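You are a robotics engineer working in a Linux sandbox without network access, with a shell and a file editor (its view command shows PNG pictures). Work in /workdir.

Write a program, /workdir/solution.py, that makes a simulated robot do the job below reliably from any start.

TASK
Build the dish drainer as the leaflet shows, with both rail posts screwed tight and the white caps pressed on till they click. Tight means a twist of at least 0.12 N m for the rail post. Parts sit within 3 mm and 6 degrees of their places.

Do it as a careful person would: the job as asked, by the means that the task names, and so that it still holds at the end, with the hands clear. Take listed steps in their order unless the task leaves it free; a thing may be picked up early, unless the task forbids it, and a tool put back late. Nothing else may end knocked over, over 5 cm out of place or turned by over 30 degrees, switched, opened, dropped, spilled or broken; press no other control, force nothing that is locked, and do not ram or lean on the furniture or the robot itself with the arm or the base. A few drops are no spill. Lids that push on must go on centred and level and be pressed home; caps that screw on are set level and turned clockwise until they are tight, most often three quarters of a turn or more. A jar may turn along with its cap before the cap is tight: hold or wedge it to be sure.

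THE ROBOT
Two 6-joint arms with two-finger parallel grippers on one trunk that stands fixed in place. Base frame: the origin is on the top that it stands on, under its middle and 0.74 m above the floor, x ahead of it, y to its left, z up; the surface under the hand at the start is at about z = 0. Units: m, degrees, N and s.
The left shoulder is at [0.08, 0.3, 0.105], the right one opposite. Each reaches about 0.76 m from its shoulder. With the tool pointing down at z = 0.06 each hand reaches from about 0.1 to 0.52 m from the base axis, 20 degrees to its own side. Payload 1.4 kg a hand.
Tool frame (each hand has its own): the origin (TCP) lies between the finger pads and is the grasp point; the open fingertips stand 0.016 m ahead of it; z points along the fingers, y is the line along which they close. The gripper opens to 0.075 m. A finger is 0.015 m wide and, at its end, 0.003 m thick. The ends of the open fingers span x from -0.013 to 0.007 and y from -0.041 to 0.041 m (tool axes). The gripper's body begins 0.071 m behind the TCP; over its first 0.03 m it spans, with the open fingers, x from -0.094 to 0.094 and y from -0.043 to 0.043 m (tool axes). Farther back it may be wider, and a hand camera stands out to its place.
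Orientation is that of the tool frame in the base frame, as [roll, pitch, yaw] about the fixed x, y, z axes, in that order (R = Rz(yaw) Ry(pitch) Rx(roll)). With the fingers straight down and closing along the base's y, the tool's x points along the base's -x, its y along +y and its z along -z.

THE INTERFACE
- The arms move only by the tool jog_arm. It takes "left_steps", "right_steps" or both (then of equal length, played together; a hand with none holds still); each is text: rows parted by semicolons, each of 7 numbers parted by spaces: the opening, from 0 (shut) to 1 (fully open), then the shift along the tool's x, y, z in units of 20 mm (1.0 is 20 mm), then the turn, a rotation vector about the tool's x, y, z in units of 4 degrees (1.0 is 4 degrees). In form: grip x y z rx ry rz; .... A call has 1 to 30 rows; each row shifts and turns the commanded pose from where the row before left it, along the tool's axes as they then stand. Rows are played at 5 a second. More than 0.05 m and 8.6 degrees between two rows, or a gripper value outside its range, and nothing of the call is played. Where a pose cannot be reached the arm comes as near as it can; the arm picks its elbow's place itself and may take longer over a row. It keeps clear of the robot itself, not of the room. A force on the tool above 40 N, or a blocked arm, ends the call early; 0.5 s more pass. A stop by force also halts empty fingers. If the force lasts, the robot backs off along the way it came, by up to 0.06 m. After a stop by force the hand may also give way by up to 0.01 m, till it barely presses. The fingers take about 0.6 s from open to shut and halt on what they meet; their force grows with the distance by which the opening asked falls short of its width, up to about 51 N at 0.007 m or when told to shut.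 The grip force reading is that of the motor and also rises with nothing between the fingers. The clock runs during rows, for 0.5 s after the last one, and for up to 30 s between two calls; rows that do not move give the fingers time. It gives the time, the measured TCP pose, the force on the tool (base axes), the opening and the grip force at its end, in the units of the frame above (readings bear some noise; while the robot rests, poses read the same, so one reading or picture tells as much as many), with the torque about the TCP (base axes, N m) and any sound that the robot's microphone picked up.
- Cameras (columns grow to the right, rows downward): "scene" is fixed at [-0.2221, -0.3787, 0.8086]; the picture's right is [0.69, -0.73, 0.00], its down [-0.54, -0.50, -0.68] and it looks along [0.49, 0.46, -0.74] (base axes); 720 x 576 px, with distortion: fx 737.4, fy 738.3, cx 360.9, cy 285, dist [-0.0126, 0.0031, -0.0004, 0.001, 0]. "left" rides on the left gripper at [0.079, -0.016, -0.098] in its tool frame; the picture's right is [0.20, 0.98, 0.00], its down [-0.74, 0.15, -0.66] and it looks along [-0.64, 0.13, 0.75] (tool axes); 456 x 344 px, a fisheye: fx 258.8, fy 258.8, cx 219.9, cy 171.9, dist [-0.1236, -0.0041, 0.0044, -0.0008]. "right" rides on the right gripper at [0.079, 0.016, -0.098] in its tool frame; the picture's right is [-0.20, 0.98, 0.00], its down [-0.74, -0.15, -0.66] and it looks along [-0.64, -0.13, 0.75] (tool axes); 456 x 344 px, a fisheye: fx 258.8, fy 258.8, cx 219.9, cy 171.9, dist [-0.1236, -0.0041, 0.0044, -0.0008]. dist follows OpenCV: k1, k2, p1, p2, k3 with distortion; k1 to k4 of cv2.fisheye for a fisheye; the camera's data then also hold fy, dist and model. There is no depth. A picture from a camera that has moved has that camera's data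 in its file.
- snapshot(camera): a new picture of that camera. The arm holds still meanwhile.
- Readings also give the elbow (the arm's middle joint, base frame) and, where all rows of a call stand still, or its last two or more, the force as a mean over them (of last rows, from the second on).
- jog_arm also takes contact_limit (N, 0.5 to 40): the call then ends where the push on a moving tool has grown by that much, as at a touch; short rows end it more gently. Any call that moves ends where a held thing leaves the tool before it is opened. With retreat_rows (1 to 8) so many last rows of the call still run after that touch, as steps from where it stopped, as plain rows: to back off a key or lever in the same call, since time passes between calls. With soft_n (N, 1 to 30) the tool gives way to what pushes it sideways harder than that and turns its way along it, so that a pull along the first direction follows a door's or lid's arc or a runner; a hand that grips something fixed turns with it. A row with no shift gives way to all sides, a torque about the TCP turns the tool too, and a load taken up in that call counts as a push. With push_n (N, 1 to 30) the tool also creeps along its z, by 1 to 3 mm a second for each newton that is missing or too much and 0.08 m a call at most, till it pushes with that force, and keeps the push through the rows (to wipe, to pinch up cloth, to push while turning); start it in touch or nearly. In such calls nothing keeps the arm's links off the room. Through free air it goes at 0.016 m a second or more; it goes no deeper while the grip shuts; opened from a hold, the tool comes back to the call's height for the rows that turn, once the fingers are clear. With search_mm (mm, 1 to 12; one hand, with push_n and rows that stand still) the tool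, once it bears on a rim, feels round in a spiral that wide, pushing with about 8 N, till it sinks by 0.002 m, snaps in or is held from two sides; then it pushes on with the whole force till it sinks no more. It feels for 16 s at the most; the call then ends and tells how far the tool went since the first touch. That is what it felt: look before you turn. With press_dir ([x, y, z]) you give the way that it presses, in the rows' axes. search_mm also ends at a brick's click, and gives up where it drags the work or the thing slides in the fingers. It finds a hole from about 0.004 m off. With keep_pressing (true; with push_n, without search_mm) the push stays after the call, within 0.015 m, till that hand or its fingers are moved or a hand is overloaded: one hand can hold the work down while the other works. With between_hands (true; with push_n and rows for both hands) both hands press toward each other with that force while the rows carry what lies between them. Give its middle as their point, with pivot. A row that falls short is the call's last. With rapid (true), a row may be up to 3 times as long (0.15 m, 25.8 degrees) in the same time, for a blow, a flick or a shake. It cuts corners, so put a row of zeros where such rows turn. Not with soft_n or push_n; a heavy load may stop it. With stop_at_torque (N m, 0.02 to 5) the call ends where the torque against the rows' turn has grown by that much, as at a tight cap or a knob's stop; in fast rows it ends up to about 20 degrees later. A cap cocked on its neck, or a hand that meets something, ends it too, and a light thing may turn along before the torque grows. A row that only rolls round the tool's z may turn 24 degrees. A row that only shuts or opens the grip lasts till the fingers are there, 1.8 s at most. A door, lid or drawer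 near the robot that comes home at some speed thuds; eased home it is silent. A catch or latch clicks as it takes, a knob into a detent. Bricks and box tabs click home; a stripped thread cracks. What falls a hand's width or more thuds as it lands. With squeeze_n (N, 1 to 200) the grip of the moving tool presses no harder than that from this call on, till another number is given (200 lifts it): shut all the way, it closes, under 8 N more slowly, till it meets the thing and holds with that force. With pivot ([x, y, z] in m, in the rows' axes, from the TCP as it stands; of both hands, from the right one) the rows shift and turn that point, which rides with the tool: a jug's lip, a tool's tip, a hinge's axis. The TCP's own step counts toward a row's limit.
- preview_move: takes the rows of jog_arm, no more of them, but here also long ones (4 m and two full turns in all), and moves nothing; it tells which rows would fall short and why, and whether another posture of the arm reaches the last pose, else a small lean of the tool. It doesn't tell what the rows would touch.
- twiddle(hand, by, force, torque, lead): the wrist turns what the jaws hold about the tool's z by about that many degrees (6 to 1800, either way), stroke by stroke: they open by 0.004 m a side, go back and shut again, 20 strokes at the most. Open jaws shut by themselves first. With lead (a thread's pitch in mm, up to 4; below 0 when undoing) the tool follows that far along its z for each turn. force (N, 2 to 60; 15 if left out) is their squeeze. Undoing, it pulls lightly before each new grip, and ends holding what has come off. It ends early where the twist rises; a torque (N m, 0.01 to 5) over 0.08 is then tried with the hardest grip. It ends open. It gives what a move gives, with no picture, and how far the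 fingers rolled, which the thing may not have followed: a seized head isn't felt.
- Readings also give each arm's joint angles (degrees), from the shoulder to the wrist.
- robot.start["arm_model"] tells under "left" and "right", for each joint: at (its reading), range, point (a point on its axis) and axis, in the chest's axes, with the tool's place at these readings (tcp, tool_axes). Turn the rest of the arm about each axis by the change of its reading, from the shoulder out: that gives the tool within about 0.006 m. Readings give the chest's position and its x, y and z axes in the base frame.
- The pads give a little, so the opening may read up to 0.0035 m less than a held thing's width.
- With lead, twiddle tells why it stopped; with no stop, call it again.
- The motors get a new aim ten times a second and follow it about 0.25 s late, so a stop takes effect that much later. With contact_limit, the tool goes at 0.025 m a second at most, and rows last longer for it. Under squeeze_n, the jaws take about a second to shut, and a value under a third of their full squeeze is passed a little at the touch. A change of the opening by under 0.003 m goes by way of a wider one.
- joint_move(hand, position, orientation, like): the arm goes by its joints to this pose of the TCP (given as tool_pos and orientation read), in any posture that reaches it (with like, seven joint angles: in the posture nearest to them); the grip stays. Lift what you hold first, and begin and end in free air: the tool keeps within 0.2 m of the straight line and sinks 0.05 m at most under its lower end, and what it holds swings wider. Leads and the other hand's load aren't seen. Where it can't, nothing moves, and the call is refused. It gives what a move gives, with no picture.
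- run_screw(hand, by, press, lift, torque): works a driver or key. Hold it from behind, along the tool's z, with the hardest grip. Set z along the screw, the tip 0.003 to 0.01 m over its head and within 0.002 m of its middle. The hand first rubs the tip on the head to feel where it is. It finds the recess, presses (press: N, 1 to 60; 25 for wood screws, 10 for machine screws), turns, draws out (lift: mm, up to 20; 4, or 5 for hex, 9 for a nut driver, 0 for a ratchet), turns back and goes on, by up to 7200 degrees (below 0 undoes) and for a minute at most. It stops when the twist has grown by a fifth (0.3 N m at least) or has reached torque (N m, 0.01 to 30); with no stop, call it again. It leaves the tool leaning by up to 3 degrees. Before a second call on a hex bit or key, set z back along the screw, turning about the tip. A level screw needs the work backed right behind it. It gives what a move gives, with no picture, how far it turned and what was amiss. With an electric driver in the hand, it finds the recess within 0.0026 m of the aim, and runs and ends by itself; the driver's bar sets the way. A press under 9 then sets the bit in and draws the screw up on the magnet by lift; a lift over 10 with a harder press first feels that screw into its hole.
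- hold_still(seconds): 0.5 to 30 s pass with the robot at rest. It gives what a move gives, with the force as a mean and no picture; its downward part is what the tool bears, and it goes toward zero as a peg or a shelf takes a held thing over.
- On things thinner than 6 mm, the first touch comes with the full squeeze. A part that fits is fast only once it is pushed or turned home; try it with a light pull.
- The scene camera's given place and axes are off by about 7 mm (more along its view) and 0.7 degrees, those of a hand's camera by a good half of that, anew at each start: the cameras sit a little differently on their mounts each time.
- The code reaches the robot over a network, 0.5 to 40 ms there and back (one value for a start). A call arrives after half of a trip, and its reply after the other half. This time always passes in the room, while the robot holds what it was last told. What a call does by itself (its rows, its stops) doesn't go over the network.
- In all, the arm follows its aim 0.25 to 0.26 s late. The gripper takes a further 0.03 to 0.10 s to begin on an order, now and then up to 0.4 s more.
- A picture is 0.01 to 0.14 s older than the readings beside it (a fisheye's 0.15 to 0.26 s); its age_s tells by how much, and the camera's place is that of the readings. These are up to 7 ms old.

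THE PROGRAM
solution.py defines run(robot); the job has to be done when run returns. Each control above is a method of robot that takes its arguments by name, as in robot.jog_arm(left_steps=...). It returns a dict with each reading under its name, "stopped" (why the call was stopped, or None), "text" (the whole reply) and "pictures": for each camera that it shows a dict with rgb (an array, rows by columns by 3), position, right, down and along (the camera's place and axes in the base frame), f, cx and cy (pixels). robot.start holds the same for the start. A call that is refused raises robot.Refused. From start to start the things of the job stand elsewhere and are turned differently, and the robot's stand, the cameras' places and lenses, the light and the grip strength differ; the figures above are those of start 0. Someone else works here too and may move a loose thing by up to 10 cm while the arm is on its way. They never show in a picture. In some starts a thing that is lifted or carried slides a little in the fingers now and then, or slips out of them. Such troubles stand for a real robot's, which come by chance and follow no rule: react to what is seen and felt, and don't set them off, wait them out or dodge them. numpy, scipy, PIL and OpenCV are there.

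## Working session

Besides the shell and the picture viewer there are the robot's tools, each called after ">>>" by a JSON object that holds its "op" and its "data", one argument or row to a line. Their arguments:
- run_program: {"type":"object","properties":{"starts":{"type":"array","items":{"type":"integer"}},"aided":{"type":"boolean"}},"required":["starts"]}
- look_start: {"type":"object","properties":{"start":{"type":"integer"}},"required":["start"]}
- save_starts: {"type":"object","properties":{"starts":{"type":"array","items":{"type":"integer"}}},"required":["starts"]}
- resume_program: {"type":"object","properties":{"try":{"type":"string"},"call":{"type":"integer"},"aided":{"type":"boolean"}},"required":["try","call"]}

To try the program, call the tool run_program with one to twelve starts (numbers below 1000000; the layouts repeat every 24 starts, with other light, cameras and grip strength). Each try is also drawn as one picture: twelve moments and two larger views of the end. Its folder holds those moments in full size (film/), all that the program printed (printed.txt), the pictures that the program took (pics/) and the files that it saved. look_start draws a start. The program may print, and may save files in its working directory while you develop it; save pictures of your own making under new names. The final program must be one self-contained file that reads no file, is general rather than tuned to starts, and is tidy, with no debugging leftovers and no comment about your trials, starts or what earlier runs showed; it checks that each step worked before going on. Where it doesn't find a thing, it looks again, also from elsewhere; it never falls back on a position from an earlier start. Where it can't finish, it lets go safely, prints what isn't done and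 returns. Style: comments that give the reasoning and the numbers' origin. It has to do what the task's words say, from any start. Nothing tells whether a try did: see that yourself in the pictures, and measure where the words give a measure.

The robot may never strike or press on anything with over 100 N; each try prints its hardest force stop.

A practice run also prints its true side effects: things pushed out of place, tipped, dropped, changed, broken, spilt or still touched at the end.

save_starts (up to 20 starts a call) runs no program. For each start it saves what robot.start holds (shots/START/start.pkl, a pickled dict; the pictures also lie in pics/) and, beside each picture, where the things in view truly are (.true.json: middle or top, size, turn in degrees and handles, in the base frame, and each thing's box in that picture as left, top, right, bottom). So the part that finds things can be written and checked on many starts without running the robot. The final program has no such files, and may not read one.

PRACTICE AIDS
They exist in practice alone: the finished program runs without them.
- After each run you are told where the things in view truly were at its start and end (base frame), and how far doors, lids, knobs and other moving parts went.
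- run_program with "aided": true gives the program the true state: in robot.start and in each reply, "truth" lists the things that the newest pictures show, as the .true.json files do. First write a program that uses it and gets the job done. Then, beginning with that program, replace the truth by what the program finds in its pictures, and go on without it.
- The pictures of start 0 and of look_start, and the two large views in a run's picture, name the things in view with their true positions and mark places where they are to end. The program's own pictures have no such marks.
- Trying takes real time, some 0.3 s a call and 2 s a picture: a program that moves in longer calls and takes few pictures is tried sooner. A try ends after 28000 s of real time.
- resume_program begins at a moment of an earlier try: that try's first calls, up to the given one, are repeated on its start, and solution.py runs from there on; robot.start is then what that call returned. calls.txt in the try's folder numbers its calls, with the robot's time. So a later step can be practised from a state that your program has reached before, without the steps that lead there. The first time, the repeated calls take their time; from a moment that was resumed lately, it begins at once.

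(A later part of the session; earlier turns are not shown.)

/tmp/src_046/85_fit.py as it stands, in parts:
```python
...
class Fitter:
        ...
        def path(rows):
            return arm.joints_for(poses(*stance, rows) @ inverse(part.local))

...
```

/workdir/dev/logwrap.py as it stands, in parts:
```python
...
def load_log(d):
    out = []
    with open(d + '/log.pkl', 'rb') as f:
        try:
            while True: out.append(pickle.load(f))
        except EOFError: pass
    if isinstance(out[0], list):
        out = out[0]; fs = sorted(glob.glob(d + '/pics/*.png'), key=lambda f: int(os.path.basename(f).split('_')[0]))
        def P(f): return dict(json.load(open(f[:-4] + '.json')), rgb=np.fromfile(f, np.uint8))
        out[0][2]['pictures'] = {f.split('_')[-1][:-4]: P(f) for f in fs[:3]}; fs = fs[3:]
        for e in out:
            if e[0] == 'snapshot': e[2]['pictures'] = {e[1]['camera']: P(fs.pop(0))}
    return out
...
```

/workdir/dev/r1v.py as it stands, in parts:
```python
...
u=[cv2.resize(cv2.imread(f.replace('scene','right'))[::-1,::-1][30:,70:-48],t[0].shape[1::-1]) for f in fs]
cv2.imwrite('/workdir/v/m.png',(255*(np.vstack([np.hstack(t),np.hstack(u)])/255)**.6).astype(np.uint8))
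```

>>> {"op": "run_program", "data": {
  "starts": [1000,1001,1002,1003,1004,1005,1006,1007,1008,1009,1010,1011]
}}

```text
start 1000: the program ran to its end; ended at 1456 s after 777 calls; force stops 0; side effects: none; picture: runs/046_start1000/film.png
truly, at the start (base frame, m): drainer base middle [0.36, 0.192, 0.014], turned -92.0 degrees; plate peg middle [0.16, 0.522, 0.054], turned -108.0 degrees; plate peg middle [0.202, 0.508, 0.054], turned -108.0 degrees; plate peg middle [0.245, 0.494, 0.054], turned -108.0 degrees; plate peg middle [0.288, 0.48, 0.054], turned -108.0 degrees; plate peg middle [0.33, 0.465, 0.054], turned -108.0 degrees; plate peg middle [0.143, 0.471, 0.054], turned -108.0 degrees; plate peg middle [0.185, 0.457, 0.054], turned -108.0 degrees; plate peg middle [0.228, 0.443, 0.054], turned -108.0 degrees; plate peg middle [0.271, 0.428, 0.054], turned -108.0 degrees; plate peg middle [0.313, 0.414, 0.054], turned -108.0 degrees; glass peg middle [0.308, -0.051, 0.074], turned -83.0 degrees; glass peg middle [0.358, -0.045, 0.074], turned -83.0 degrees; glass peg middle [0.407, -0.038, 0.074], turned -83.0 degrees; cloth rail middle [0.216, 0.193, 0.008], turned -99.0 degrees; cutlery cup middle [0.101, 0.044, 0.05], turned 80.0 degrees
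truly, at the end (base frame, m): drainer base middle [0.357, 0.189, 0.014], turned -92.0 degrees; plate peg middle [0.307, 0.326, 0.058], turned 117.0 degrees; plate peg middle [0.305, 0.286, 0.058], turned 106.0 degrees; plate peg middle [0.304, 0.246, 0.058], turned 117.0 degrees; plate peg middle [0.3, 0.166, 0.058], turned 155.0 degrees; plate peg middle [0.302, 0.206, 0.058], turned -86.0 degrees; plate peg middle [0.376, 0.323, 0.058], turned 153.0 degrees; plate peg middle [0.375, 0.283, 0.058], turned 178.0 degrees; plate peg middle [0.374, 0.243, 0.058], turned 168.0 degrees; plate peg middle [0.372, 0.203, 0.058], turned 177.0 degrees; plate peg middle [0.371, 0.163, 0.058], turned 178.0 degrees; glass peg middle [0.369, 0.124, 0.078], turned -19.0 degrees; glass peg middle [0.294, 0.127, 0.078], turned -125.0 degrees; glass peg middle [0.292, 0.061, 0.078], turned -59.0 degrees; cloth rail middle [0.426, 0.222, 0.151], turned 88.0 degrees; cutlery cup middle [0.382, 0.066, 0.06], turned -22.0 degrees
Setback: the cloth rail cannot be placed as it is held.
The dish drainer is built.

start 1001: the program ran to its end; ended at 1507 s after 813 calls; force stops 0; side effects: none; picture: runs/046_start1001/film.png
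truly, at the start (base frame, m): drainer base middle [0.355, 0.082, 0.014], turned -87.0 degrees; plate peg middle [0.194, 0.354, 0.054], turned -93.0 degrees; plate peg middle [0.239, 0.351, 0.054], turned -93.0 degrees; plate peg middle [0.284, 0.349, 0.054], turned -93.0 degrees; plate peg middle [0.329, 0.347, 0.054], turned -93.0 degrees; plate peg middle [0.373, 0.345, 0.054], turned -93.0 degrees; plate peg middle [0.191, 0.3, 0.054], turned -93.0 degrees; plate peg middle [0.236, 0.298, 0.054], turned -93.0 degrees; plate peg middle [0.281, 0.295, 0.054], turned -93.0 degrees; plate peg middle [0.326, 0.293, 0.054], turned -93.0 degrees; plate peg middle [0.371, 0.291, 0.054], turned -93.0 degrees; glass peg middle [0.372, -0.164, 0.074], turned -81.0 degrees; glass peg middle [0.421, -0.157, 0.074], turned -81.0 degrees; glass peg middle [0.47, -0.149, 0.074], turned -81.0 degrees; cloth rail middle [0.176, 0.433, 0.008], turned -6.0 degrees; cutlery cup middle [0.058, -0.109, 0.05], turned 159.0 degrees
truly, at the end (base frame, m): drainer base middle [0.348, 0.084, 0.014], turned -86.0 degrees; plate peg middle [0.354, 0.219, 0.058], turned -152.0 degrees; plate peg middle [0.295, 0.055, 0.058], turned -116.0 degrees; plate peg middle [0.29, 0.135, 0.058], turned 172.0 degrees; plate peg middle [0.287, 0.175, 0.058], turned 171.0 degrees; plate peg middle [0.284, 0.215, 0.058], turned -177.0 degrees; plate peg middle [0.365, 0.06, 0.058], turned -152.0 degrees; plate peg middle [0.362, 0.1, 0.058], turned -152.0 degrees; plate peg middle [0.36, 0.139, 0.058], turned -140.0 degrees; plate peg middle [0.357, 0.18, 0.058], turned -129.0 degrees; plate peg middle [0.292, 0.095, 0.058], turned -140.0 degrees; glass peg middle [0.368, 0.02, 0.078], turned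 -97.0 degrees; glass peg middle [0.297, -0.05, 0.078], turned -53.0 degrees; glass peg middle [0.293, 0.015, 0.078], turned -50.0 degrees; cloth rail middle [0.414, 0.123, 0.151], turned 94.0 degrees; cutlery cup middle [0.386, -0.037, 0.06], turned 127.0 degrees
Setback: the left arm was held up (stopped in row 8 (left hand): the held thing left the tool; the commanded pose is now the measured one).
The cloth rail has slipped out of the left hand.
The dish drainer is built.

start 1002: the program ran to its end; ended at 1586 s after 869 calls; force stops 0; side effects: none; picture: runs/046_start1002/film.png
truly, at the start (base frame, m): drainer base middle [0.361, 0.073, 0.014], turned -96.0 degrees; plate peg middle [0.202, 0.369, 0.054], turned -87.0 degrees; plate peg middle [0.247, 0.372, 0.054], turned -87.0 degrees; plate peg middle [0.292, 0.375, 0.054], turned -87.0 degrees; plate peg middle [0.337, 0.377, 0.054], turned -87.0 degrees; plate peg middle [0.382, 0.38, 0.054], turned -87.0 degrees; plate peg middle [0.206, 0.315, 0.054], turned -87.0 degrees; plate peg middle [0.251, 0.318, 0.054], turned -87.0 degrees; plate peg middle [0.296, 0.321, 0.054], turned -87.0 degrees; plate peg middle [0.34, 0.323, 0.054], turned -87.0 degrees; plate peg middle [0.385, 0.326, 0.054], turned -87.0 degrees; glass peg middle [0.309, -0.183, 0.074], turned -79.0 degrees; glass peg middle [0.358, -0.173, 0.074], turned -79.0 degrees; glass peg middle [0.407, -0.164, 0.074], turned -79.0 degrees; cloth rail middle [0.056, 0.149, 0.008], turned -18.0 degrees; cutlery cup middle [0.108, -0.138, 0.05], turned 41.0 degrees
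truly, at the end (base frame, m): drainer base middle [0.348, 0.076, 0.014], turned -94.0 degrees; plate peg middle [0.37, 0.17, 0.058], turned -172.0 degrees; plate peg middle [0.292, 0.055, 0.058], turned -171.0 degrees; plate peg middle [0.294, 0.095, 0.058], turned -159.0 degrees; plate peg middle [0.3, 0.175, 0.058], turned 151.0 degrees; plate peg middle [0.303, 0.215, 0.058], turned -173.0 degrees; plate peg middle [0.361, 0.05, 0.058], turned -138.0 degrees; plate peg middle [0.364, 0.09, 0.058], turned -157.0 degrees; plate peg middle [0.367, 0.13, 0.058], turned -137.0 degrees; plate peg middle [0.373, 0.21, 0.058], turned -125.0 degrees; plate peg middle [0.297, 0.135, 0.058], turned -161.0 degrees; glass peg middle [0.358, 0.01, 0.078], turned -104.0 degrees; glass peg middle [0.283, 0.016, 0.078], turned -37.0 degrees; glass peg middle [0.279, -0.049, 0.078], turned -39.0 degrees; cloth rail middle [0.418, 0.106, 0.151], turned -95.0 degrees; cutlery cup middle [0.369, -0.048, 0.06], turned 10.0 degrees
Setback: the right arm was held up (stopped in row 8 (right hand): the held thing left the tool; the commanded pose is now the measured one).
The cutlery cup has slipped out of the right hand.
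The dish drainer is built.

start 1003: the program ran to its end; ended at 1484 s after 782 calls; force stops 0; side effects: none; picture: runs/046_start1003/film.png
truly, at the start (base frame, m): drainer base middle [0.344, 0.115, 0.014], turned -85.0 degrees; plate peg middle [0.241, 0.374, 0.054], turned -81.0 degrees; plate peg middle [0.286, 0.381, 0.054], turned -81.0 degrees; plate peg middle [0.33, 0.388, 0.054], turned -81.0 degrees; plate peg middle [0.375, 0.395, 0.054], turned -81.0 degrees; plate peg middle [0.419, 0.401, 0.054], turned -81.0 degrees; plate peg middle [0.25, 0.321, 0.054], turned -81.0 degrees; plate peg middle [0.294, 0.327, 0.054], turned -81.0 degrees; plate peg middle [0.339, 0.334, 0.054], turned -81.0 degrees; plate peg middle [0.383, 0.341, 0.054], turned -81.0 degrees; plate peg middle [0.427, 0.348, 0.054], turned -81.0 degrees; glass peg middle [0.428, -0.133, 0.074], turned -127.0 degrees; glass peg middle [0.468, -0.162, 0.074], turned -127.0 degrees; glass peg middle [0.508, -0.192, 0.074], turned -127.0 degrees; cloth rail middle [0.207, 0.085, 0.008], turned -88.0 degrees; cutlery cup middle [0.193, -0.142, 0.05], turned -136.0 degrees
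truly, at the end (base frame, m): drainer base middle [0.339, 0.117, 0.014], turned -84.0 degrees; plate peg middle [0.344, 0.213, 0.058], turned -163.0 degrees; plate peg middle [0.34, 0.252, 0.058], turned -150.0 degrees; plate peg middle [0.283, 0.125, 0.058], turned 174.0 degrees; plate peg middle [0.274, 0.205, 0.058], turned 151.0 degrees; plate peg middle [0.27, 0.245, 0.058], turned 174.0 degrees; plate peg middle [0.357, 0.093, 0.058], turned -150.0 degrees; plate peg middle [0.353, 0.133, 0.058], turned -126.0 degrees; plate peg middle [0.348, 0.173, 0.058], turned -126.0 degrees; plate peg middle [0.287, 0.086, 0.058], turned -138.0 degrees; plate peg middle [0.279, 0.165, 0.058], turned -174.0 degrees; glass peg middle [0.361, 0.053, 0.078], turned -139.0 degrees; glass peg middle [0.294, -0.019, 0.078], turned -99.0 degrees; glass peg middle [0.287, 0.046, 0.078], turned -97.0 degrees; cloth rail middle [0.402, 0.158, 0.151], turned -84.0 degrees; cutlery cup middle [0.382, -0.003, 0.06], turned -120.0 degrees
The dish drainer is built.

start 1004: the program ran to its end; ended at 2817 s after 1643 calls; force stops 0; side effects: none; picture: runs/046_start1004/film.png
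truly, at the start (base frame, m): drainer base middle [0.302, 0.064, 0.014], turned -97.0 degrees; plate peg middle [0.267, 0.387, 0.054], turned -100.0 degrees; plate peg middle [0.311, 0.379, 0.054], turned -100.0 degrees; plate peg middle [0.355, 0.371, 0.054], turned -100.0 degrees; plate peg middle [0.4, 0.362, 0.054], turned -100.0 degrees; plate peg middle [0.444, 0.354, 0.054], turned -100.0 degrees; plate peg middle [0.257, 0.334, 0.054], turned -100.0 degrees; plate peg middle [0.301, 0.326, 0.054], turned -100.0 degrees; plate peg middle [0.346, 0.317, 0.054], turned -100.0 degrees; plate peg middle [0.39, 0.309, 0.054], turned -100.0 degrees; plate peg middle [0.434, 0.301, 0.054], turned -100.0 degrees; glass peg middle [-0.13, -0.231, 0.006], turned 104.0 degrees; glass peg middle [0.13, -0.148, 0.006], turned -87.0 degrees; glass peg middle [0.236, -0.127, 0.006], turned 60.0 degrees; cloth rail middle [0.158, 0.083, 0.008], turned -88.0 degrees; cutlery cup middle [0.049, -0.112, 0.05], turned -7.0 degrees
truly, at the end (base frame, m): drainer base middle [0.295, 0.065, 0.014], turned -95.0 degrees; plate peg middle [0.323, 0.198, 0.058], turned -175.0 degrees; plate peg middle [0.237, 0.045, 0.058], turned 163.0 degrees; plate peg middle [0.245, 0.125, 0.058], turned 162.0 degrees; plate peg middle [0.249, 0.165, 0.058], turned 163.0 degrees; plate peg middle [0.253, 0.205, 0.058], turned -53.0 degrees; plate peg middle [0.307, 0.038, 0.058], turned -162.0 degrees; plate peg middle [0.311, 0.079, 0.058], turned -149.0 degrees; plate peg middle [0.315, 0.118, 0.058], turned -133.0 degrees; plate peg middle [0.319, 0.158, 0.058], turned -137.0 degrees; plate peg middle [0.241, 0.085, 0.058], turned -173.0 degrees; glass peg middle [0.229, 0.006, 0.078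], turned -105.0 degrees; glass peg middle [0.223, -0.059, 0.078], turned -171.0 degrees; glass peg middle [0.167, 0.152, 0.006], turned 158.0 degrees; cloth rail middle [0.366, 0.093, 0.151], turned -95.0 degrees; cutlery cup middle [0.313, -0.06, 0.06], turned -36.0 degrees
Setback: the cap does not click on this end of the glass peg.
Setback: the glass peg cannot be placed as it is held.
Setback: the glass peg does not go into its place.
Setback: the glass peg does not go into its place.
Setback: the glass peg does not go into its place.
Setback: the glass peg does not go into its place.
Setback: the glass peg does not go into its place.
Setback: the glass peg does not go into its place.
Setback: the glass peg does not go into its place.
Setback: the glass peg does not go into its place.
Setback: the glass peg does not go into its place.
Setback: the glass peg does not go into its place.
Setback: the glass peg does not go into its place.
Setback: the glass peg does not go into its place.
Setback: the glass peg does not go into its place.
Not fitted: glass peg, cap, cap, cap.

start 1005: the simulator could not run this start; take another

start 1006: the program ran to its end; ended at 1545 s after 821 calls; force stops 0; side effects: none; picture: runs/046_start1006/film.png
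truly, at the start (base frame, m): drainer base middle [0.373, 0.025, 0.014], turned 87.0 degrees; plate peg middle [0.185, 0.336, 0.054], turned -73.0 degrees; plate peg middle [0.228, 0.349, 0.054], turned -73.0 degrees; plate peg middle [0.271, 0.362, 0.054], turned -73.0 degrees; plate peg middle [0.314, 0.376, 0.054], turned -73.0 degrees; plate peg middle [0.357, 0.389, 0.054], turned -73.0 degrees; plate peg middle [0.2, 0.284, 0.054], turned -73.0 degrees; plate peg middle [0.243, 0.298, 0.054], turned -73.0 degrees; plate peg middle [0.286, 0.311, 0.054], turned -73.0 degrees; plate peg middle [0.329, 0.324, 0.054], turned -73.0 degrees; plate peg middle [0.372, 0.337, 0.054], turned -73.0 degrees; glass peg middle [0.315, -0.191, 0.074], turned -102.0 degrees; glass peg middle [0.364, -0.201, 0.074], turned -102.0 degrees; glass peg middle [0.413, -0.212, 0.074], turned -102.0 degrees; cloth rail middle [0.239, 0.1, 0.008], turned -84.0 degrees; cutlery cup middle [0.143, -0.114, 0.05], turned 140.0 degrees
truly, at the end (base frame, m): drainer base middle [0.366, 0.019, 0.014], turned 86.0 degrees; plate peg middle [0.417, -0.04, 0.058], turned 151.0 degrees; plate peg middle [0.347, -0.035, 0.058], turned 54.0 degrees; plate peg middle [0.41, -0.12, 0.058], turned 152.0 degrees; plate peg middle [0.42, 0.0, 0.058], turned 151.0 degrees; plate peg middle [0.422, 0.04, 0.058], turned 102.0 degrees; plate peg middle [0.353, 0.045, 0.058], turned -40.0 degrees; plate peg middle [0.341, -0.115, 0.058], turned 68.0 degrees; plate peg middle [0.344, -0.075, 0.058], turned 79.0 degrees; glass peg middle [0.435, 0.144, 0.078], turned -80.0 degrees; glass peg middle [0.431, 0.079, 0.078], turned -39.0 degrees; glass peg middle [0.356, 0.085, 0.078], turned -82.0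 degrees; cloth rail middle [0.295, -0.011, 0.151], turned -94.0 degrees; cutlery cup middle [0.344, 0.143, 0.06], turned -123.0 degrees; peg cap middle [0.431, 0.079, 0.144], turned 85.0 degrees; peg cap middle [0.435, 0.144, 0.144], turned 51.0 degrees
Setback: the rail post does not show where it was.
Setback: the cap does not show where it was.
The dish drainer is built.

start 1007: the program ran to its end; ended at 1616 s after 851 calls; force stops 0; side effects: none; picture: runs/046_start1007/film.png
truly, at the start (base frame, m): drainer base middle [0.364, 0.119, 0.014], turned 91.0 degrees; plate peg middle [0.326, 0.41, 0.054], turned -92.0 degrees; plate peg middle [0.371, 0.408, 0.054], turned -92.0 degrees; plate peg middle [0.415, 0.406, 0.054], turned -92.0 degrees; plate peg middle [0.46, 0.404, 0.054], turned -92.0 degrees; plate peg middle [0.505, 0.403, 0.054], turned -92.0 degrees; plate peg middle [0.323, 0.356, 0.054], turned -92.0 degrees; plate peg middle [0.368, 0.354, 0.054], turned -92.0 degrees; plate peg middle [0.413, 0.352, 0.054], turned -92.0 degrees; plate peg middle [0.458, 0.35, 0.054], turned -92.0 degrees; plate peg middle [0.503, 0.349, 0.054], turned -92.0 degrees; glass peg middle [0.279, -0.135, 0.074], turned -105.0 degrees; glass peg middle [0.327, -0.148, 0.074], turned -105.0 degrees; glass peg middle [0.375, -0.16, 0.074], turned -105.0 degrees; cloth rail middle [0.136, 0.113, 0.008], turned -74.0 degrees; cutlery cup middle [0.165, -0.196, 0.05], turned -66.0 degrees
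truly, at the end (base frame, m): drainer base middle [0.359, 0.119, 0.014], turned 91.0 degrees; plate peg middle [0.415, -0.015, 0.058], turned 120.0 degrees; plate peg middle [0.415, 0.065, 0.058], turned 73.0 degrees; plate peg middle [0.415, 0.025, 0.058], turned 84.0 degrees; plate peg middle [0.414, 0.105, 0.058], turned 99.0 degrees; plate peg middle [0.414, 0.145, 0.058], turned 107.0 degrees; plate peg middle [0.346, -0.016, 0.058], turned 144.0 degrees; plate peg middle [0.346, 0.024, 0.058], turned 36.0 degrees; plate peg middle [0.345, 0.064, 0.058], turned 60.0 degrees; plate peg middle [0.345, 0.104, 0.058], turned 61.0 degrees; plate peg middle [0.344, 0.144, 0.058], turned 1.0 degrees; glass peg middle [0.419, 0.185, 0.078], turned -98.0 degrees; glass peg middle [0.418, 0.25, 0.078], turned -79.0 degrees; glass peg middle [0.343, 0.184, 0.078], turned 169.0 degrees; cloth rail middle [0.292, 0.084, 0.151], turned -89.0 degrees; cutlery cup middle [0.327, 0.242, 0.06], turned -73.0 degrees
The dish drainer is built.

start 1008: the program ran to its end; ended at 1494 s after 804 calls; force stops 0; side effects: none; picture: runs/046_start1008/film.png
truly, at the start (base frame, m): drainer base middle [0.385, 0.076, 0.014], turned -91.0 degrees; plate peg middle [0.253, 0.38, 0.054], turned -83.0 degrees; plate peg middle [0.298, 0.385, 0.054], turned -83.0 degrees; plate peg middle [0.343, 0.391, 0.054], turned -83.0 degrees; plate peg middle [0.387, 0.397, 0.054], turned -83.0 degrees; plate peg middle [0.432, 0.403, 0.054], turned -83.0 degrees; plate peg middle [0.26, 0.326, 0.054], turned -83.0 degrees; plate peg middle [0.305, 0.332, 0.054], turned -83.0 degrees; plate peg middle [0.349, 0.338, 0.054], turned -83.0 degrees; plate peg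 middle [0.394, 0.343, 0.054], turned -83.0 degrees; plate peg middle [0.439, 0.349, 0.054], turned -83.0 degrees; glass peg middle [0.34, -0.137, 0.074], turned -110.0 degrees; glass peg middle [0.387, -0.154, 0.074], turned -110.0 degrees; glass peg middle [0.434, -0.171, 0.074], turned -110.0 degrees; cloth rail middle [0.245, 0.108, 0.008], turned -92.0 degrees; cutlery cup middle [0.045, -0.093, 0.05], turned 99.0 degrees
truly, at the end (base frame, m): drainer base middle [0.381, 0.078, 0.014], turned -90.0 degrees; plate peg middle [0.396, 0.173, 0.058], turned -169.0 degrees; plate peg middle [0.396, 0.213, 0.058], turned -124.0 degrees; plate peg middle [0.326, 0.092, 0.058], turned 168.0 degrees; plate peg middle [0.326, 0.173, 0.058], turned -157.0 degrees; plate peg middle [0.396, 0.052, 0.058], turned -130.0 degrees; plate peg middle [0.396, 0.093, 0.058], turned -132.0 degrees; plate peg middle [0.396, 0.133, 0.058], turned -132.0 degrees; plate peg middle [0.326, 0.053, 0.058], turned -133.0 degrees; plate peg middle [0.326, 0.133, 0.058], turned 179.0 degrees; glass peg middle [0.396, 0.013, 0.078], turned -128.0 degrees; glass peg middle [0.322, -0.053, 0.078], turned -100.0 degrees; glass peg middle [0.322, 0.013, 0.078], turned -77.0 degrees; cloth rail middle [0.449, 0.113, 0.151], turned -90.0 degrees; cutlery cup middle [0.411, -0.045, 0.06], turned 17.0 degrees; peg cap middle [0.396, 0.013, 0.144], turned 37.0 degrees
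The dish drainer is built.

start 1009: the program ran to its end; ended at 1531 s after 837 calls; force stops 0; side effects: none; picture: runs/046_start1009/film.png
truly, at the start (base frame, m): drainer base middle [0.372, 0.199, 0.014], turned -85.0 degrees; plate peg middle [0.248, 0.473, 0.054], turned -89.0 degrees; plate peg middle [0.293, 0.474, 0.054], turned -89.0 degrees; plate peg middle [0.338, 0.475, 0.054], turned -89.0 degrees; plate peg middle [0.383, 0.476, 0.054], turned -89.0 degrees; plate peg middle [0.428, 0.477, 0.054], turned -89.0 degrees; plate peg middle [0.249, 0.419, 0.054], turned -89.0 degrees; plate peg middle [0.294, 0.42, 0.054], turned -89.0 degrees; plate peg middle [0.339, 0.421, 0.054], turned -89.0 degrees; plate peg middle [0.384, 0.422, 0.054], turned -89.0 degrees; plate peg middle [0.429, 0.423, 0.054], turned -89.0 degrees; glass peg middle [0.325, -0.023, 0.074], turned -88.0 degrees; glass peg middle [0.375, -0.021, 0.074], turned -88.0 degrees; glass peg middle [0.424, -0.019, 0.074], turned -88.0 degrees; cloth rail middle [0.202, 0.26, 0.008], turned -77.0 degrees; cutlery cup middle [0.206, -0.058, 0.05], turned -136.0 degrees
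truly, at the end (base frame, m): drainer base middle [0.368, 0.201, 0.014], turned -84.0 degrees; plate peg middle [0.369, 0.337, 0.058], turned -163.0 degrees; plate peg middle [0.316, 0.17, 0.058], turned -163.0 degrees; plate peg middle [0.307, 0.249, 0.058], turned 149.0 degrees; plate peg middle [0.303, 0.289, 0.058], turned 150.0 degrees; plate peg middle [0.299, 0.329, 0.058], turned -77.0 degrees; plate peg middle [0.385, 0.177, 0.058], turned -150.0 degrees; plate peg middle [0.381, 0.217, 0.058], turned -138.0 degrees; plate peg middle [0.377, 0.257, 0.058], turned -126.0 degrees; plate peg middle [0.373, 0.296, 0.058], turned -127.0 degrees; plate peg middle [0.311, 0.21, 0.058], turned -174.0 degrees; glass peg middle [0.39, 0.137, 0.078], turned -23.0 degrees; glass peg middle [0.322, 0.065, 0.078], turned -94.0 degrees; glass peg middle [0.315, 0.13, 0.078], turned -141.0 degrees; cloth rail middle [0.432, 0.243, 0.151], turned -84.0 degrees; cutlery cup middle [0.411, 0.082, 0.06], turned -152.0 degrees
The dish drainer is built.

start 1010: the program ran to its end; ended at 2178 s after 974 calls; force stops 0; side effects: none; picture: runs/046_start1010/film.png
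truly, at the start (base frame, m): drainer base middle [0.363, 0.114, 0.014], turned -92.0 degrees; plate peg middle [0.248, 0.403, 0.054], turned -99.0 degrees; plate peg middle [0.293, 0.396, 0.054], turned -99.0 degrees; plate peg middle [0.337, 0.389, 0.054], turned -99.0 degrees; plate peg middle [0.382, 0.382, 0.054], turned -99.0 degrees; plate peg middle [0.426, 0.375, 0.054], turned -99.0 degrees; plate peg middle [0.24, 0.35, 0.054], turned -99.0 degrees; plate peg middle [0.284, 0.343, 0.054], turned -99.0 degrees; plate peg middle [0.329, 0.336, 0.054], turned -99.0 degrees; plate peg middle [0.373, 0.328, 0.054], turned -99.0 degrees; plate peg middle [0.413, 0.317, 0.054], turned -98.0 degrees; glass peg middle [0.265, -0.13, 0.074], turned -92.0 degrees; glass peg middle [0.315, -0.132, 0.074], turned -92.0 degrees; glass peg middle [0.365, -0.133, 0.074], turned -92.0 degrees; cloth rail middle [0.225, 0.046, 0.008], turned -96.0 degrees; cutlery cup middle [0.16, -0.125, 0.05], turned -3.0 degrees
truly, at the end (base frame, m): drainer base middle [0.362, 0.115, 0.014], turned -91.0 degrees; plate peg middle [0.248, 0.403, 0.054], turned -99.0 degrees; plate peg middle [0.293, 0.396, 0.054], turned -99.0 degrees; plate peg middle [0.337, 0.389, 0.054], turned -99.0 degrees; plate peg middle [0.382, 0.382, 0.054], turned -99.0 degrees; plate peg middle [0.426, 0.375, 0.054], turned -99.0 degrees; plate peg middle [0.24, 0.35, 0.054], turned -99.0 degrees; plate peg middle [0.284, 0.343, 0.054], turned -99.0 degrees; plate peg middle [0.329, 0.336, 0.054], turned -99.0 degrees; plate peg middle [0.373, 0.328, 0.054], turned -99.0 degrees; plate peg middle [0.413, 0.317, 0.054], turned -98.0 degrees; glass peg middle [0.265, -0.13, 0.074], turned -92.0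 degrees; glass peg middle [0.315, -0.132, 0.074], turned -92.0 degrees; glass peg middle [0.365, -0.133, 0.074], turned -92.0 degrees; cloth rail middle [0.225, 0.046, 0.008], turned -96.0 degrees; cutlery cup middle [0.16, -0.125, 0.05], turned -3.0 degrees
Setback: the post is not between the fingers.
Setback: the rail post is out of reach.
Setback: the rail post is not between the fingers.
Setback: the rail post is not between the fingers.
Setback: the rail post is out of reach.
Setback: the rail post is not between the fingers.
Setback: the rail post is out of reach.
Setback: the rail post is not between the fingers.
Setback: the rail post is out of reach.
No rail post is to be seen.
No rail post is to be seen.
No rail post is to be seen.
No rail post is to be seen.
Setback: the rail post is out of reach.
No rail post is to be seen.
No rail post is to be seen.
No rail post is to be seen.
Not fitted: rail post, cloth rail, cutlery cup, plate peg, plate peg, plate peg, plate peg, plate peg, plate peg, plate peg, plate peg, plate peg, plate peg, glass peg, glass peg, glass peg, cap, cap, cap.

start 1011: the program ran to its end; ended at 1453 s after 794 calls; force stops 0; side effects: none; picture: runs/046_start1011/film.png
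truly, at the start (base frame, m): drainer base middle [0.392, 0.104, 0.014], turned -90.0 degrees; plate peg middle [0.192, 0.424, 0.054], turned -101.0 degrees; plate peg middle [0.236, 0.415, 0.054], turned -101.0 degrees; plate peg middle [0.28, 0.406, 0.054], turned -101.0 degrees; plate peg middle [0.325, 0.397, 0.054], turned -101.0 degrees; plate peg middle [0.369, 0.388, 0.054], turned -101.0 degrees; plate peg middle [0.182, 0.371, 0.054], turned -101.0 degrees; plate peg middle [0.226, 0.362, 0.054], turned -101.0 degrees; plate peg middle [0.27, 0.353, 0.054], turned -101.0 degrees; plate peg middle [0.314, 0.344, 0.054], turned -101.0 degrees; plate peg middle [0.358, 0.335, 0.054], turned -101.0 degrees; glass peg middle [0.301, -0.109, 0.074], turned -105.0 degrees; glass peg middle [0.349, -0.122, 0.074], turned -105.0 degrees; glass peg middle [0.397, -0.135, 0.074], turned -105.0 degrees; cloth rail middle [0.236, 0.156, 0.008], turned -93.0 degrees; cutlery cup middle [0.14, -0.028, 0.05], turned 151.0 degrees
truly, at the end (base frame, m): drainer base middle [0.383, 0.108, 0.014], turned -88.0 degrees; plate peg middle [0.326, 0.16, 0.058], turned 120.0 degrees; plate peg middle [0.329, 0.081, 0.058], turned 146.0 degrees; plate peg middle [0.328, 0.12, 0.058], turned 159.0 degrees; plate peg middle [0.324, 0.201, 0.058], turned 170.0 degrees; plate peg middle [0.323, 0.241, 0.058], turned -34.0 degrees; plate peg middle [0.396, 0.163, 0.058], turned 170.0 degrees; plate peg middle [0.399, 0.083, 0.058], turned -166.0 degrees; plate peg middle [0.397, 0.123, 0.058], turned -170.0 degrees; plate peg middle [0.394, 0.204, 0.058], turned -142.0 degrees; plate peg middle [0.393, 0.243, 0.058], turned -130.0 degrees; glass peg middle [0.401, 0.043,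 0.078], turned -32.0 degrees; glass peg middle [0.329, -0.024, 0.078], turned -98.0 degrees; glass peg middle [0.326, 0.04, 0.078], turned -97.0 degrees; cloth rail middle [0.449, 0.146, 0.151], turned -88.0 degrees; cutlery cup middle [0.418, -0.014, 0.06], turned 96.0 degrees
Setback: the cap does not show where it was.
The dish drainer is built.
```

```bash
cd /workdir; ls runs/046_start1010 runs/046_start1010/pics | head -80 | tr '\n' ' ' | sed 's/[0-9]*_[a-z]*.json //g'; sed -n 60,125p runs/046_start1010/calls.txt | awk '{printf "%s:%s ", $1, substr($4,1,4)}'; grep -n snapshot runs/046_start1010/calls.txt | head -40 | awk '{printf "%s ", $1}'
```

```text
runs/046_start1010: calls.txt film film.png pics printed.txt solution.py  runs/046_start1010/pics: 000_left.png 000_right.png 000_scene.png 008_left.png 011_left.png 015_left.png 019_left.png 024_left.png 030_right.png 034_right.png 038_right.png 043_right.png 047_right.png 053_left.png 057_left.png 060_left.png 064_left.png 069_right.png 072_right.png 076_right.png 079_right.png 083_right.png 092_right.png 1003_left.png 1006_left.png 1009_left.png 1013_left.png 1017_left.png 1021_right.png 1024_right.png 1027_right.png 1030_right.png 1033_right.png 1037_right.png 1040_right.png 60:join 61:jog_ 62:snap 63:join 64:jog_ 65:snap 66:jog_ 67:jog_ 68:jog_ 69:jog_ 70:join 71:jog_ 72:snap 73:jog_ 74:jog_ 75:jog_ 76:jog_ 77:jog_ 78:jog_ 79:jog_ 80:jog_ 81:jog_ 82:jog_ 83:jog_ 84:join 85:jog_ 86:snap 87:jog_ 88:jog_ 89:jog_ 90:jog_ 91:join 92:jog_ 93:snap 94:jog_ 95:jog_ 96:jog_ 97:jog_ 98:jog_ 99:jog_ 100:jog_ 101:jog_ 102:jog_ 103:jog_ 104:jog_ 105:join 106:jog_ 107:snap 108:jog_ 109:jog_ 110:jog_ 111:join 112:jog_ 113:snap 114:join 115:jog_ 116:jog_ 117:snap 118:join 119:jog_ 120:snap 121:join 122:jog_ 123:snap 124:jog_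 125:join 5:5 8:8 11:11 14:14 18:18 22:22 26:26 29:29 33:33 36:36 40:40 43:43 46:46 49:49 53:53 56:56 59:59 62:62 65:65 72:72 86:86 93:93 107:107 113:113 117:117 120:120 123:123 127:127 135:135 149:149 158:158 172:172 177:177 182:182 187:187 192:192 197:197 202:202 207:207 212:212 
```

View /workdir/runs/046_start1010/film.png

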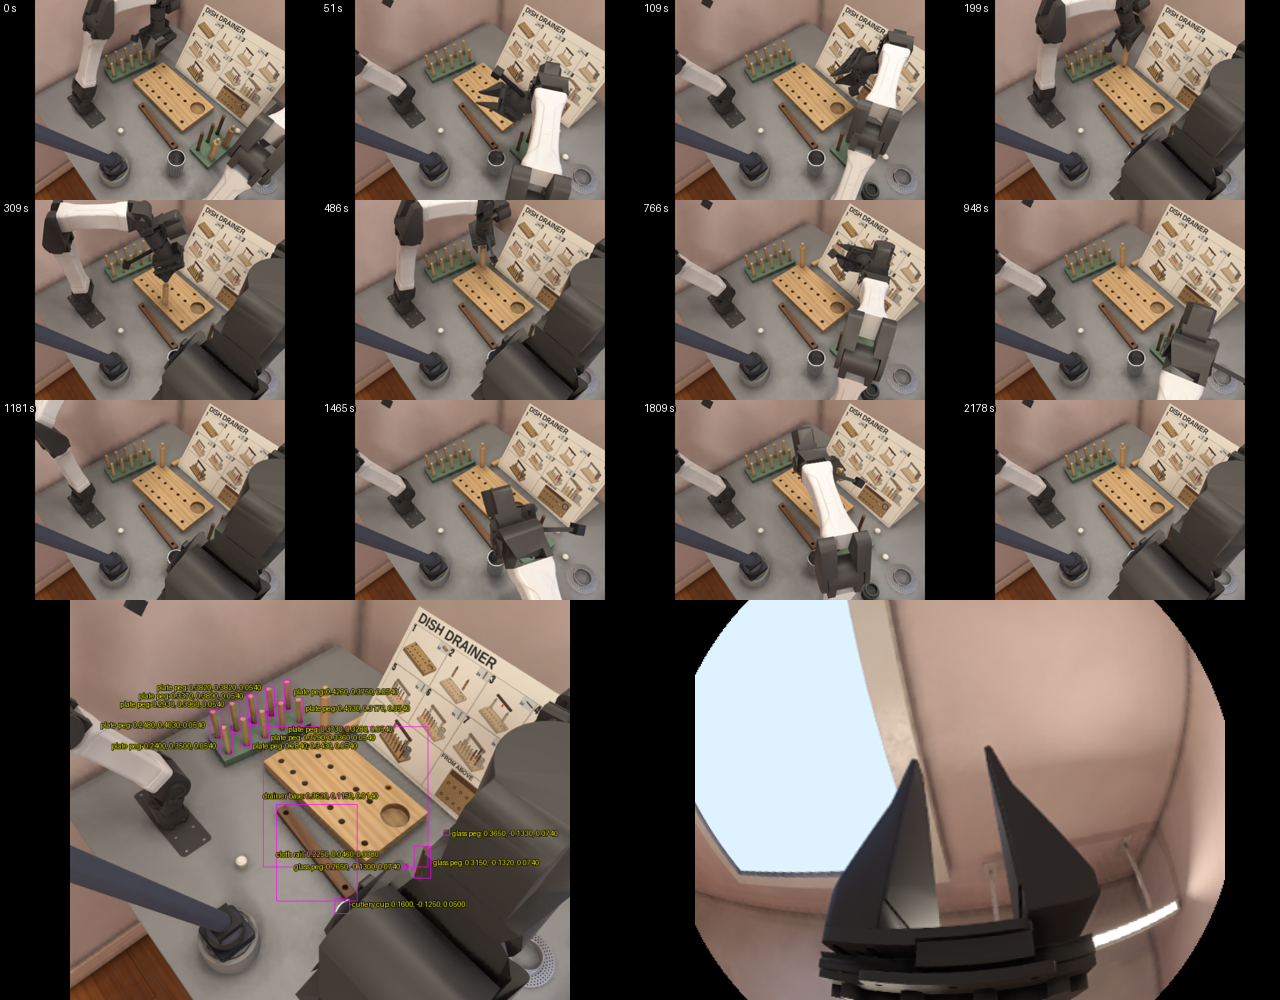

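```bash
cd /workdir; cat > dev/fp.py <<'E'
# pictures of a final-build run by call number: python3 dev/fp.py RUN call call ...
import sys,glob,os,cv2,numpy as np
d='/workdir/runs/'+sys.argv[1];fs=sorted(glob.glob(d+'/pics/*.png'),key=lambda f:int(os.path.basename(f).split('_')[0]))[3:]
cs=[int(l.split()[0]) for l in open(d+'/calls.txt') if 'snapshot' in l];M=dict(zip(cs,fs));ims=[]
for c in map(int,sys.argv[2:]):
    im=cv2.imread(M[c])[::-1,::-1].copy();cv2.putText(im,str(c)+M[c].split('_')[-1][:1],(3,14),0,.5,(0,255,255),1);ims.append(im)
while len(ims)%3: ims.append(ims[0]*0)
cv2.imwrite('/workdir/v/m.png',np.vstack([np.hstack(ims[i:i+3]) for i in range(0,len(ims),3)]))
E
python3 dev/fp.py 046_start1010 72 86 93 107 113 117; sed -n 86,108p runs/046_start1010/calls.txt | tr '\n' ' '
```

```text
86 182.9 s snapshot 87 186.5 s jog_arm 88 187.8 s jog_arm 89 189.2 s jog_arm 90 191.3 s jog_arm 91 192.1 s joint_move 92 195.4 s jog_arm 93 195.5 s snapshot 94 197.6 s jog_arm 95 198.6 s jog_arm 96 199.9 s jog_arm 97 201.9 s jog_arm 98 203.8 s jog_arm 99 205.9 s jog_arm 100 207.3 s jog_arm 101 208.4 s jog_arm 102 209.5 s jog_arm 103 210.9 s jog_arm 104 215.1 s jog_arm 105 215.9 s joint_move 106 221.6 s jog_arm 107 221.7 s snapshot 108 223.9 s jog_arm 
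```

View /workdir/v/m.png

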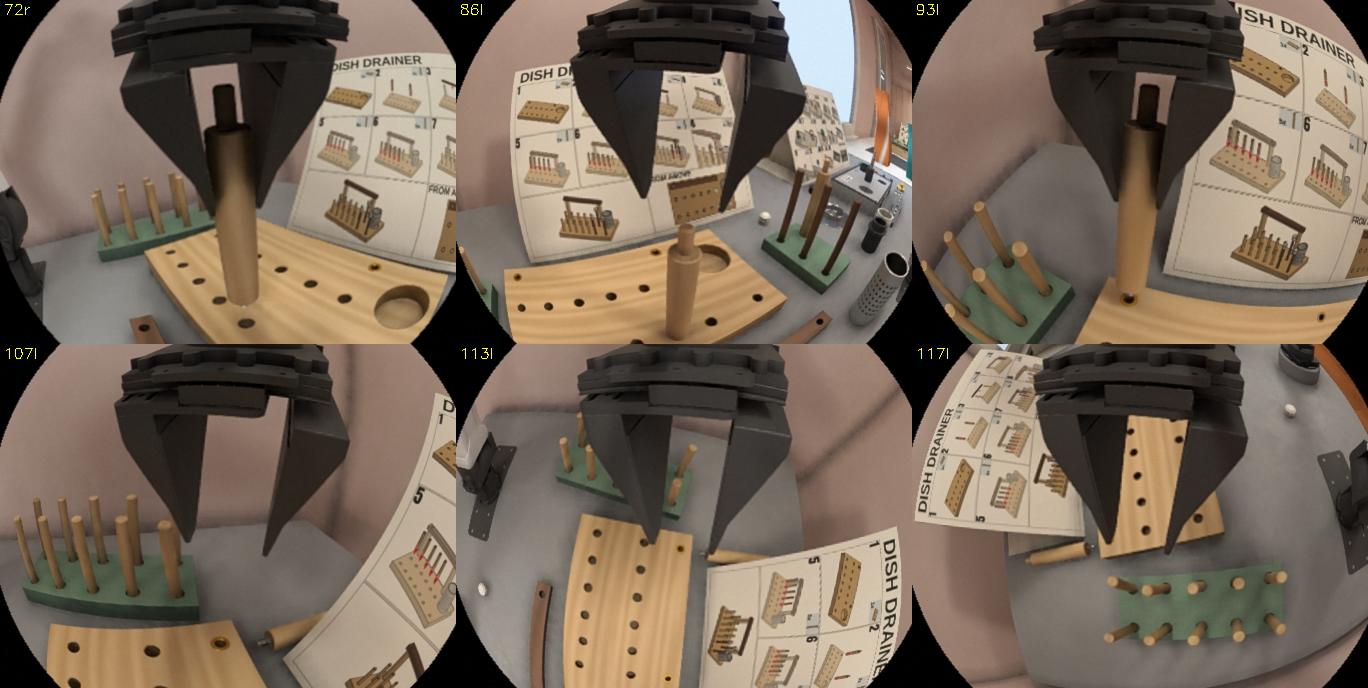

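```bash
cd /workdir; python3 - <<'E'
L=[l.split() for l in open('/workdir/runs/046_start1004/calls.txt')]
print([int(l[0]) for l in L if l[3]=='snapshot' and 740<int(l[0])<1100])
E
cat > /tmp/o3.py <<'E'
exec(open('/workdir/dev/off.py').read())
log=load_log('/workdir/runs/045_start140')
print([t for t in log[239][2].get('truth',[]) if 'post' in t['name']][:2])
print(log[245][2]['text'][:600])
E
python3 /tmp/o3.py
```

```text
[742, 755, 757, 761, 764, 768, 772, 783, 794, 801, 805, 809, 813, 822, 828, 837, 845, 855, 866, 878, 893, 900, 909, 919, 927, 935, 946, 955, 963, 974, 986, 996, 1004, 1014, 1025, 1033, 1043, 1054, 1063, 1074, 1083, 1092]
[]
clock: 562.4
left_tool_pos: [0.2374, 0.3021, 0.5482]
left_orientation: [159.1, 89.4, 159.7]
left_ft_force: [0.8, -0.9, -0.6]
left_wrist_torque: [-0.06, -0.02, 0.05]
left_gripper_width: 0.0301
left_gripper_force: 0.0
left_joint angles: [-0.9, -25.0, 0.0, 45.5, 70.1, 89.7, -0.2]
left_elbow: [-0.0321, 0.299, 0.3439]
right_tool_pos: [0.3509, -0.0103, 0.0875]
right_orientation: [-176.2, 56.2, -159.8]
right_ft_force: [-4.9, -6.3, 6.6]
right_wrist_torque: [0.37, -0.18, 0.06]
right_gripper_width: 0.0207
right_gripper_force: 57.6
right_joint angles: [55.3, 2.5, 0.0, 125.6, 2.9, 122.1, 22.2]
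right_elbow
```

```bash
cd /workdir; python3 dev/fp.py 046_start1004 813 822 828 837 845 855 866 878 900
```

```text
(no output)
```

View /workdir/v/m.png

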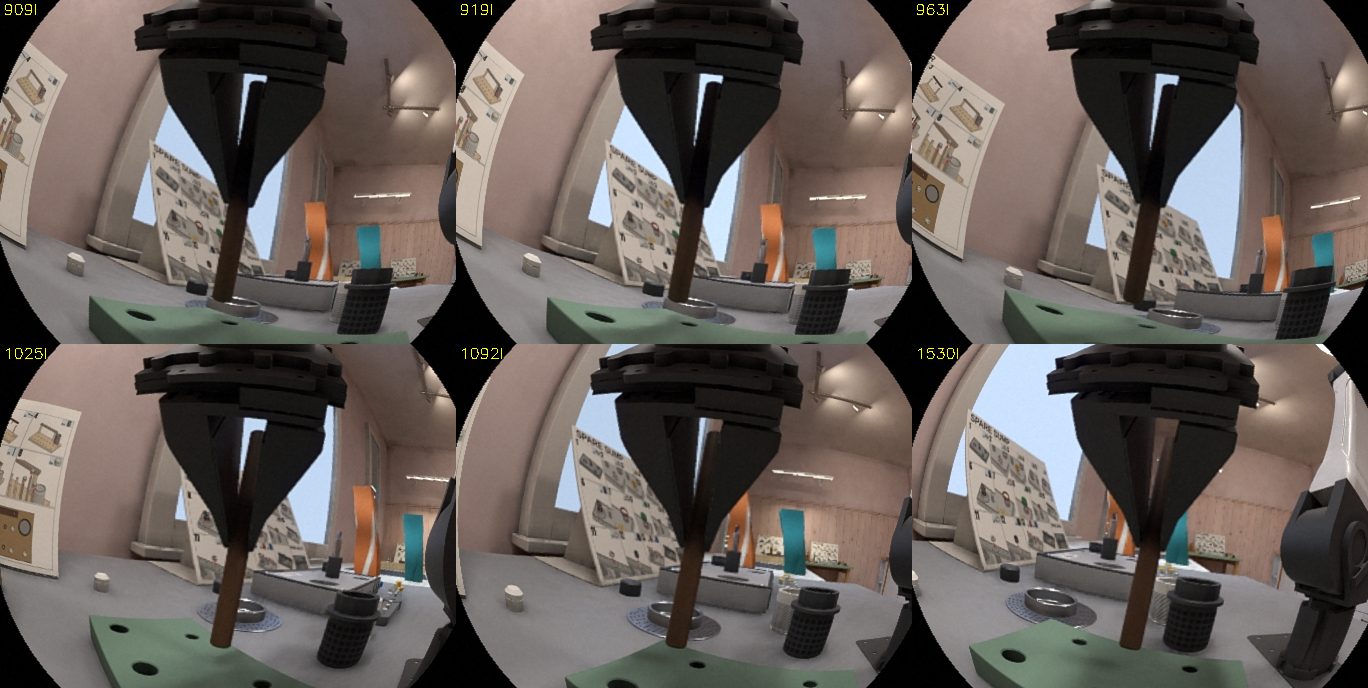

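```bash
cd /workdir; python3 - <<'E'
L=[l.split() for l in open('/workdir/runs/046_start1004/calls.txt')]
print([int(l[0]) for l in L if l[3]=='snapshot' and 1100<int(l[0])][::6])
E
python3 dev/fp.py 046_start1004 909 919 963 1025 1092 $(grep snapshot runs/046_start1004/calls.txt | tail -12 | head -1 | cut -d' ' -f1)
```

```text
[1103, 1158, 1211, 1262, 1315, 1371, 1427, 1485, 1541, 1602]
```

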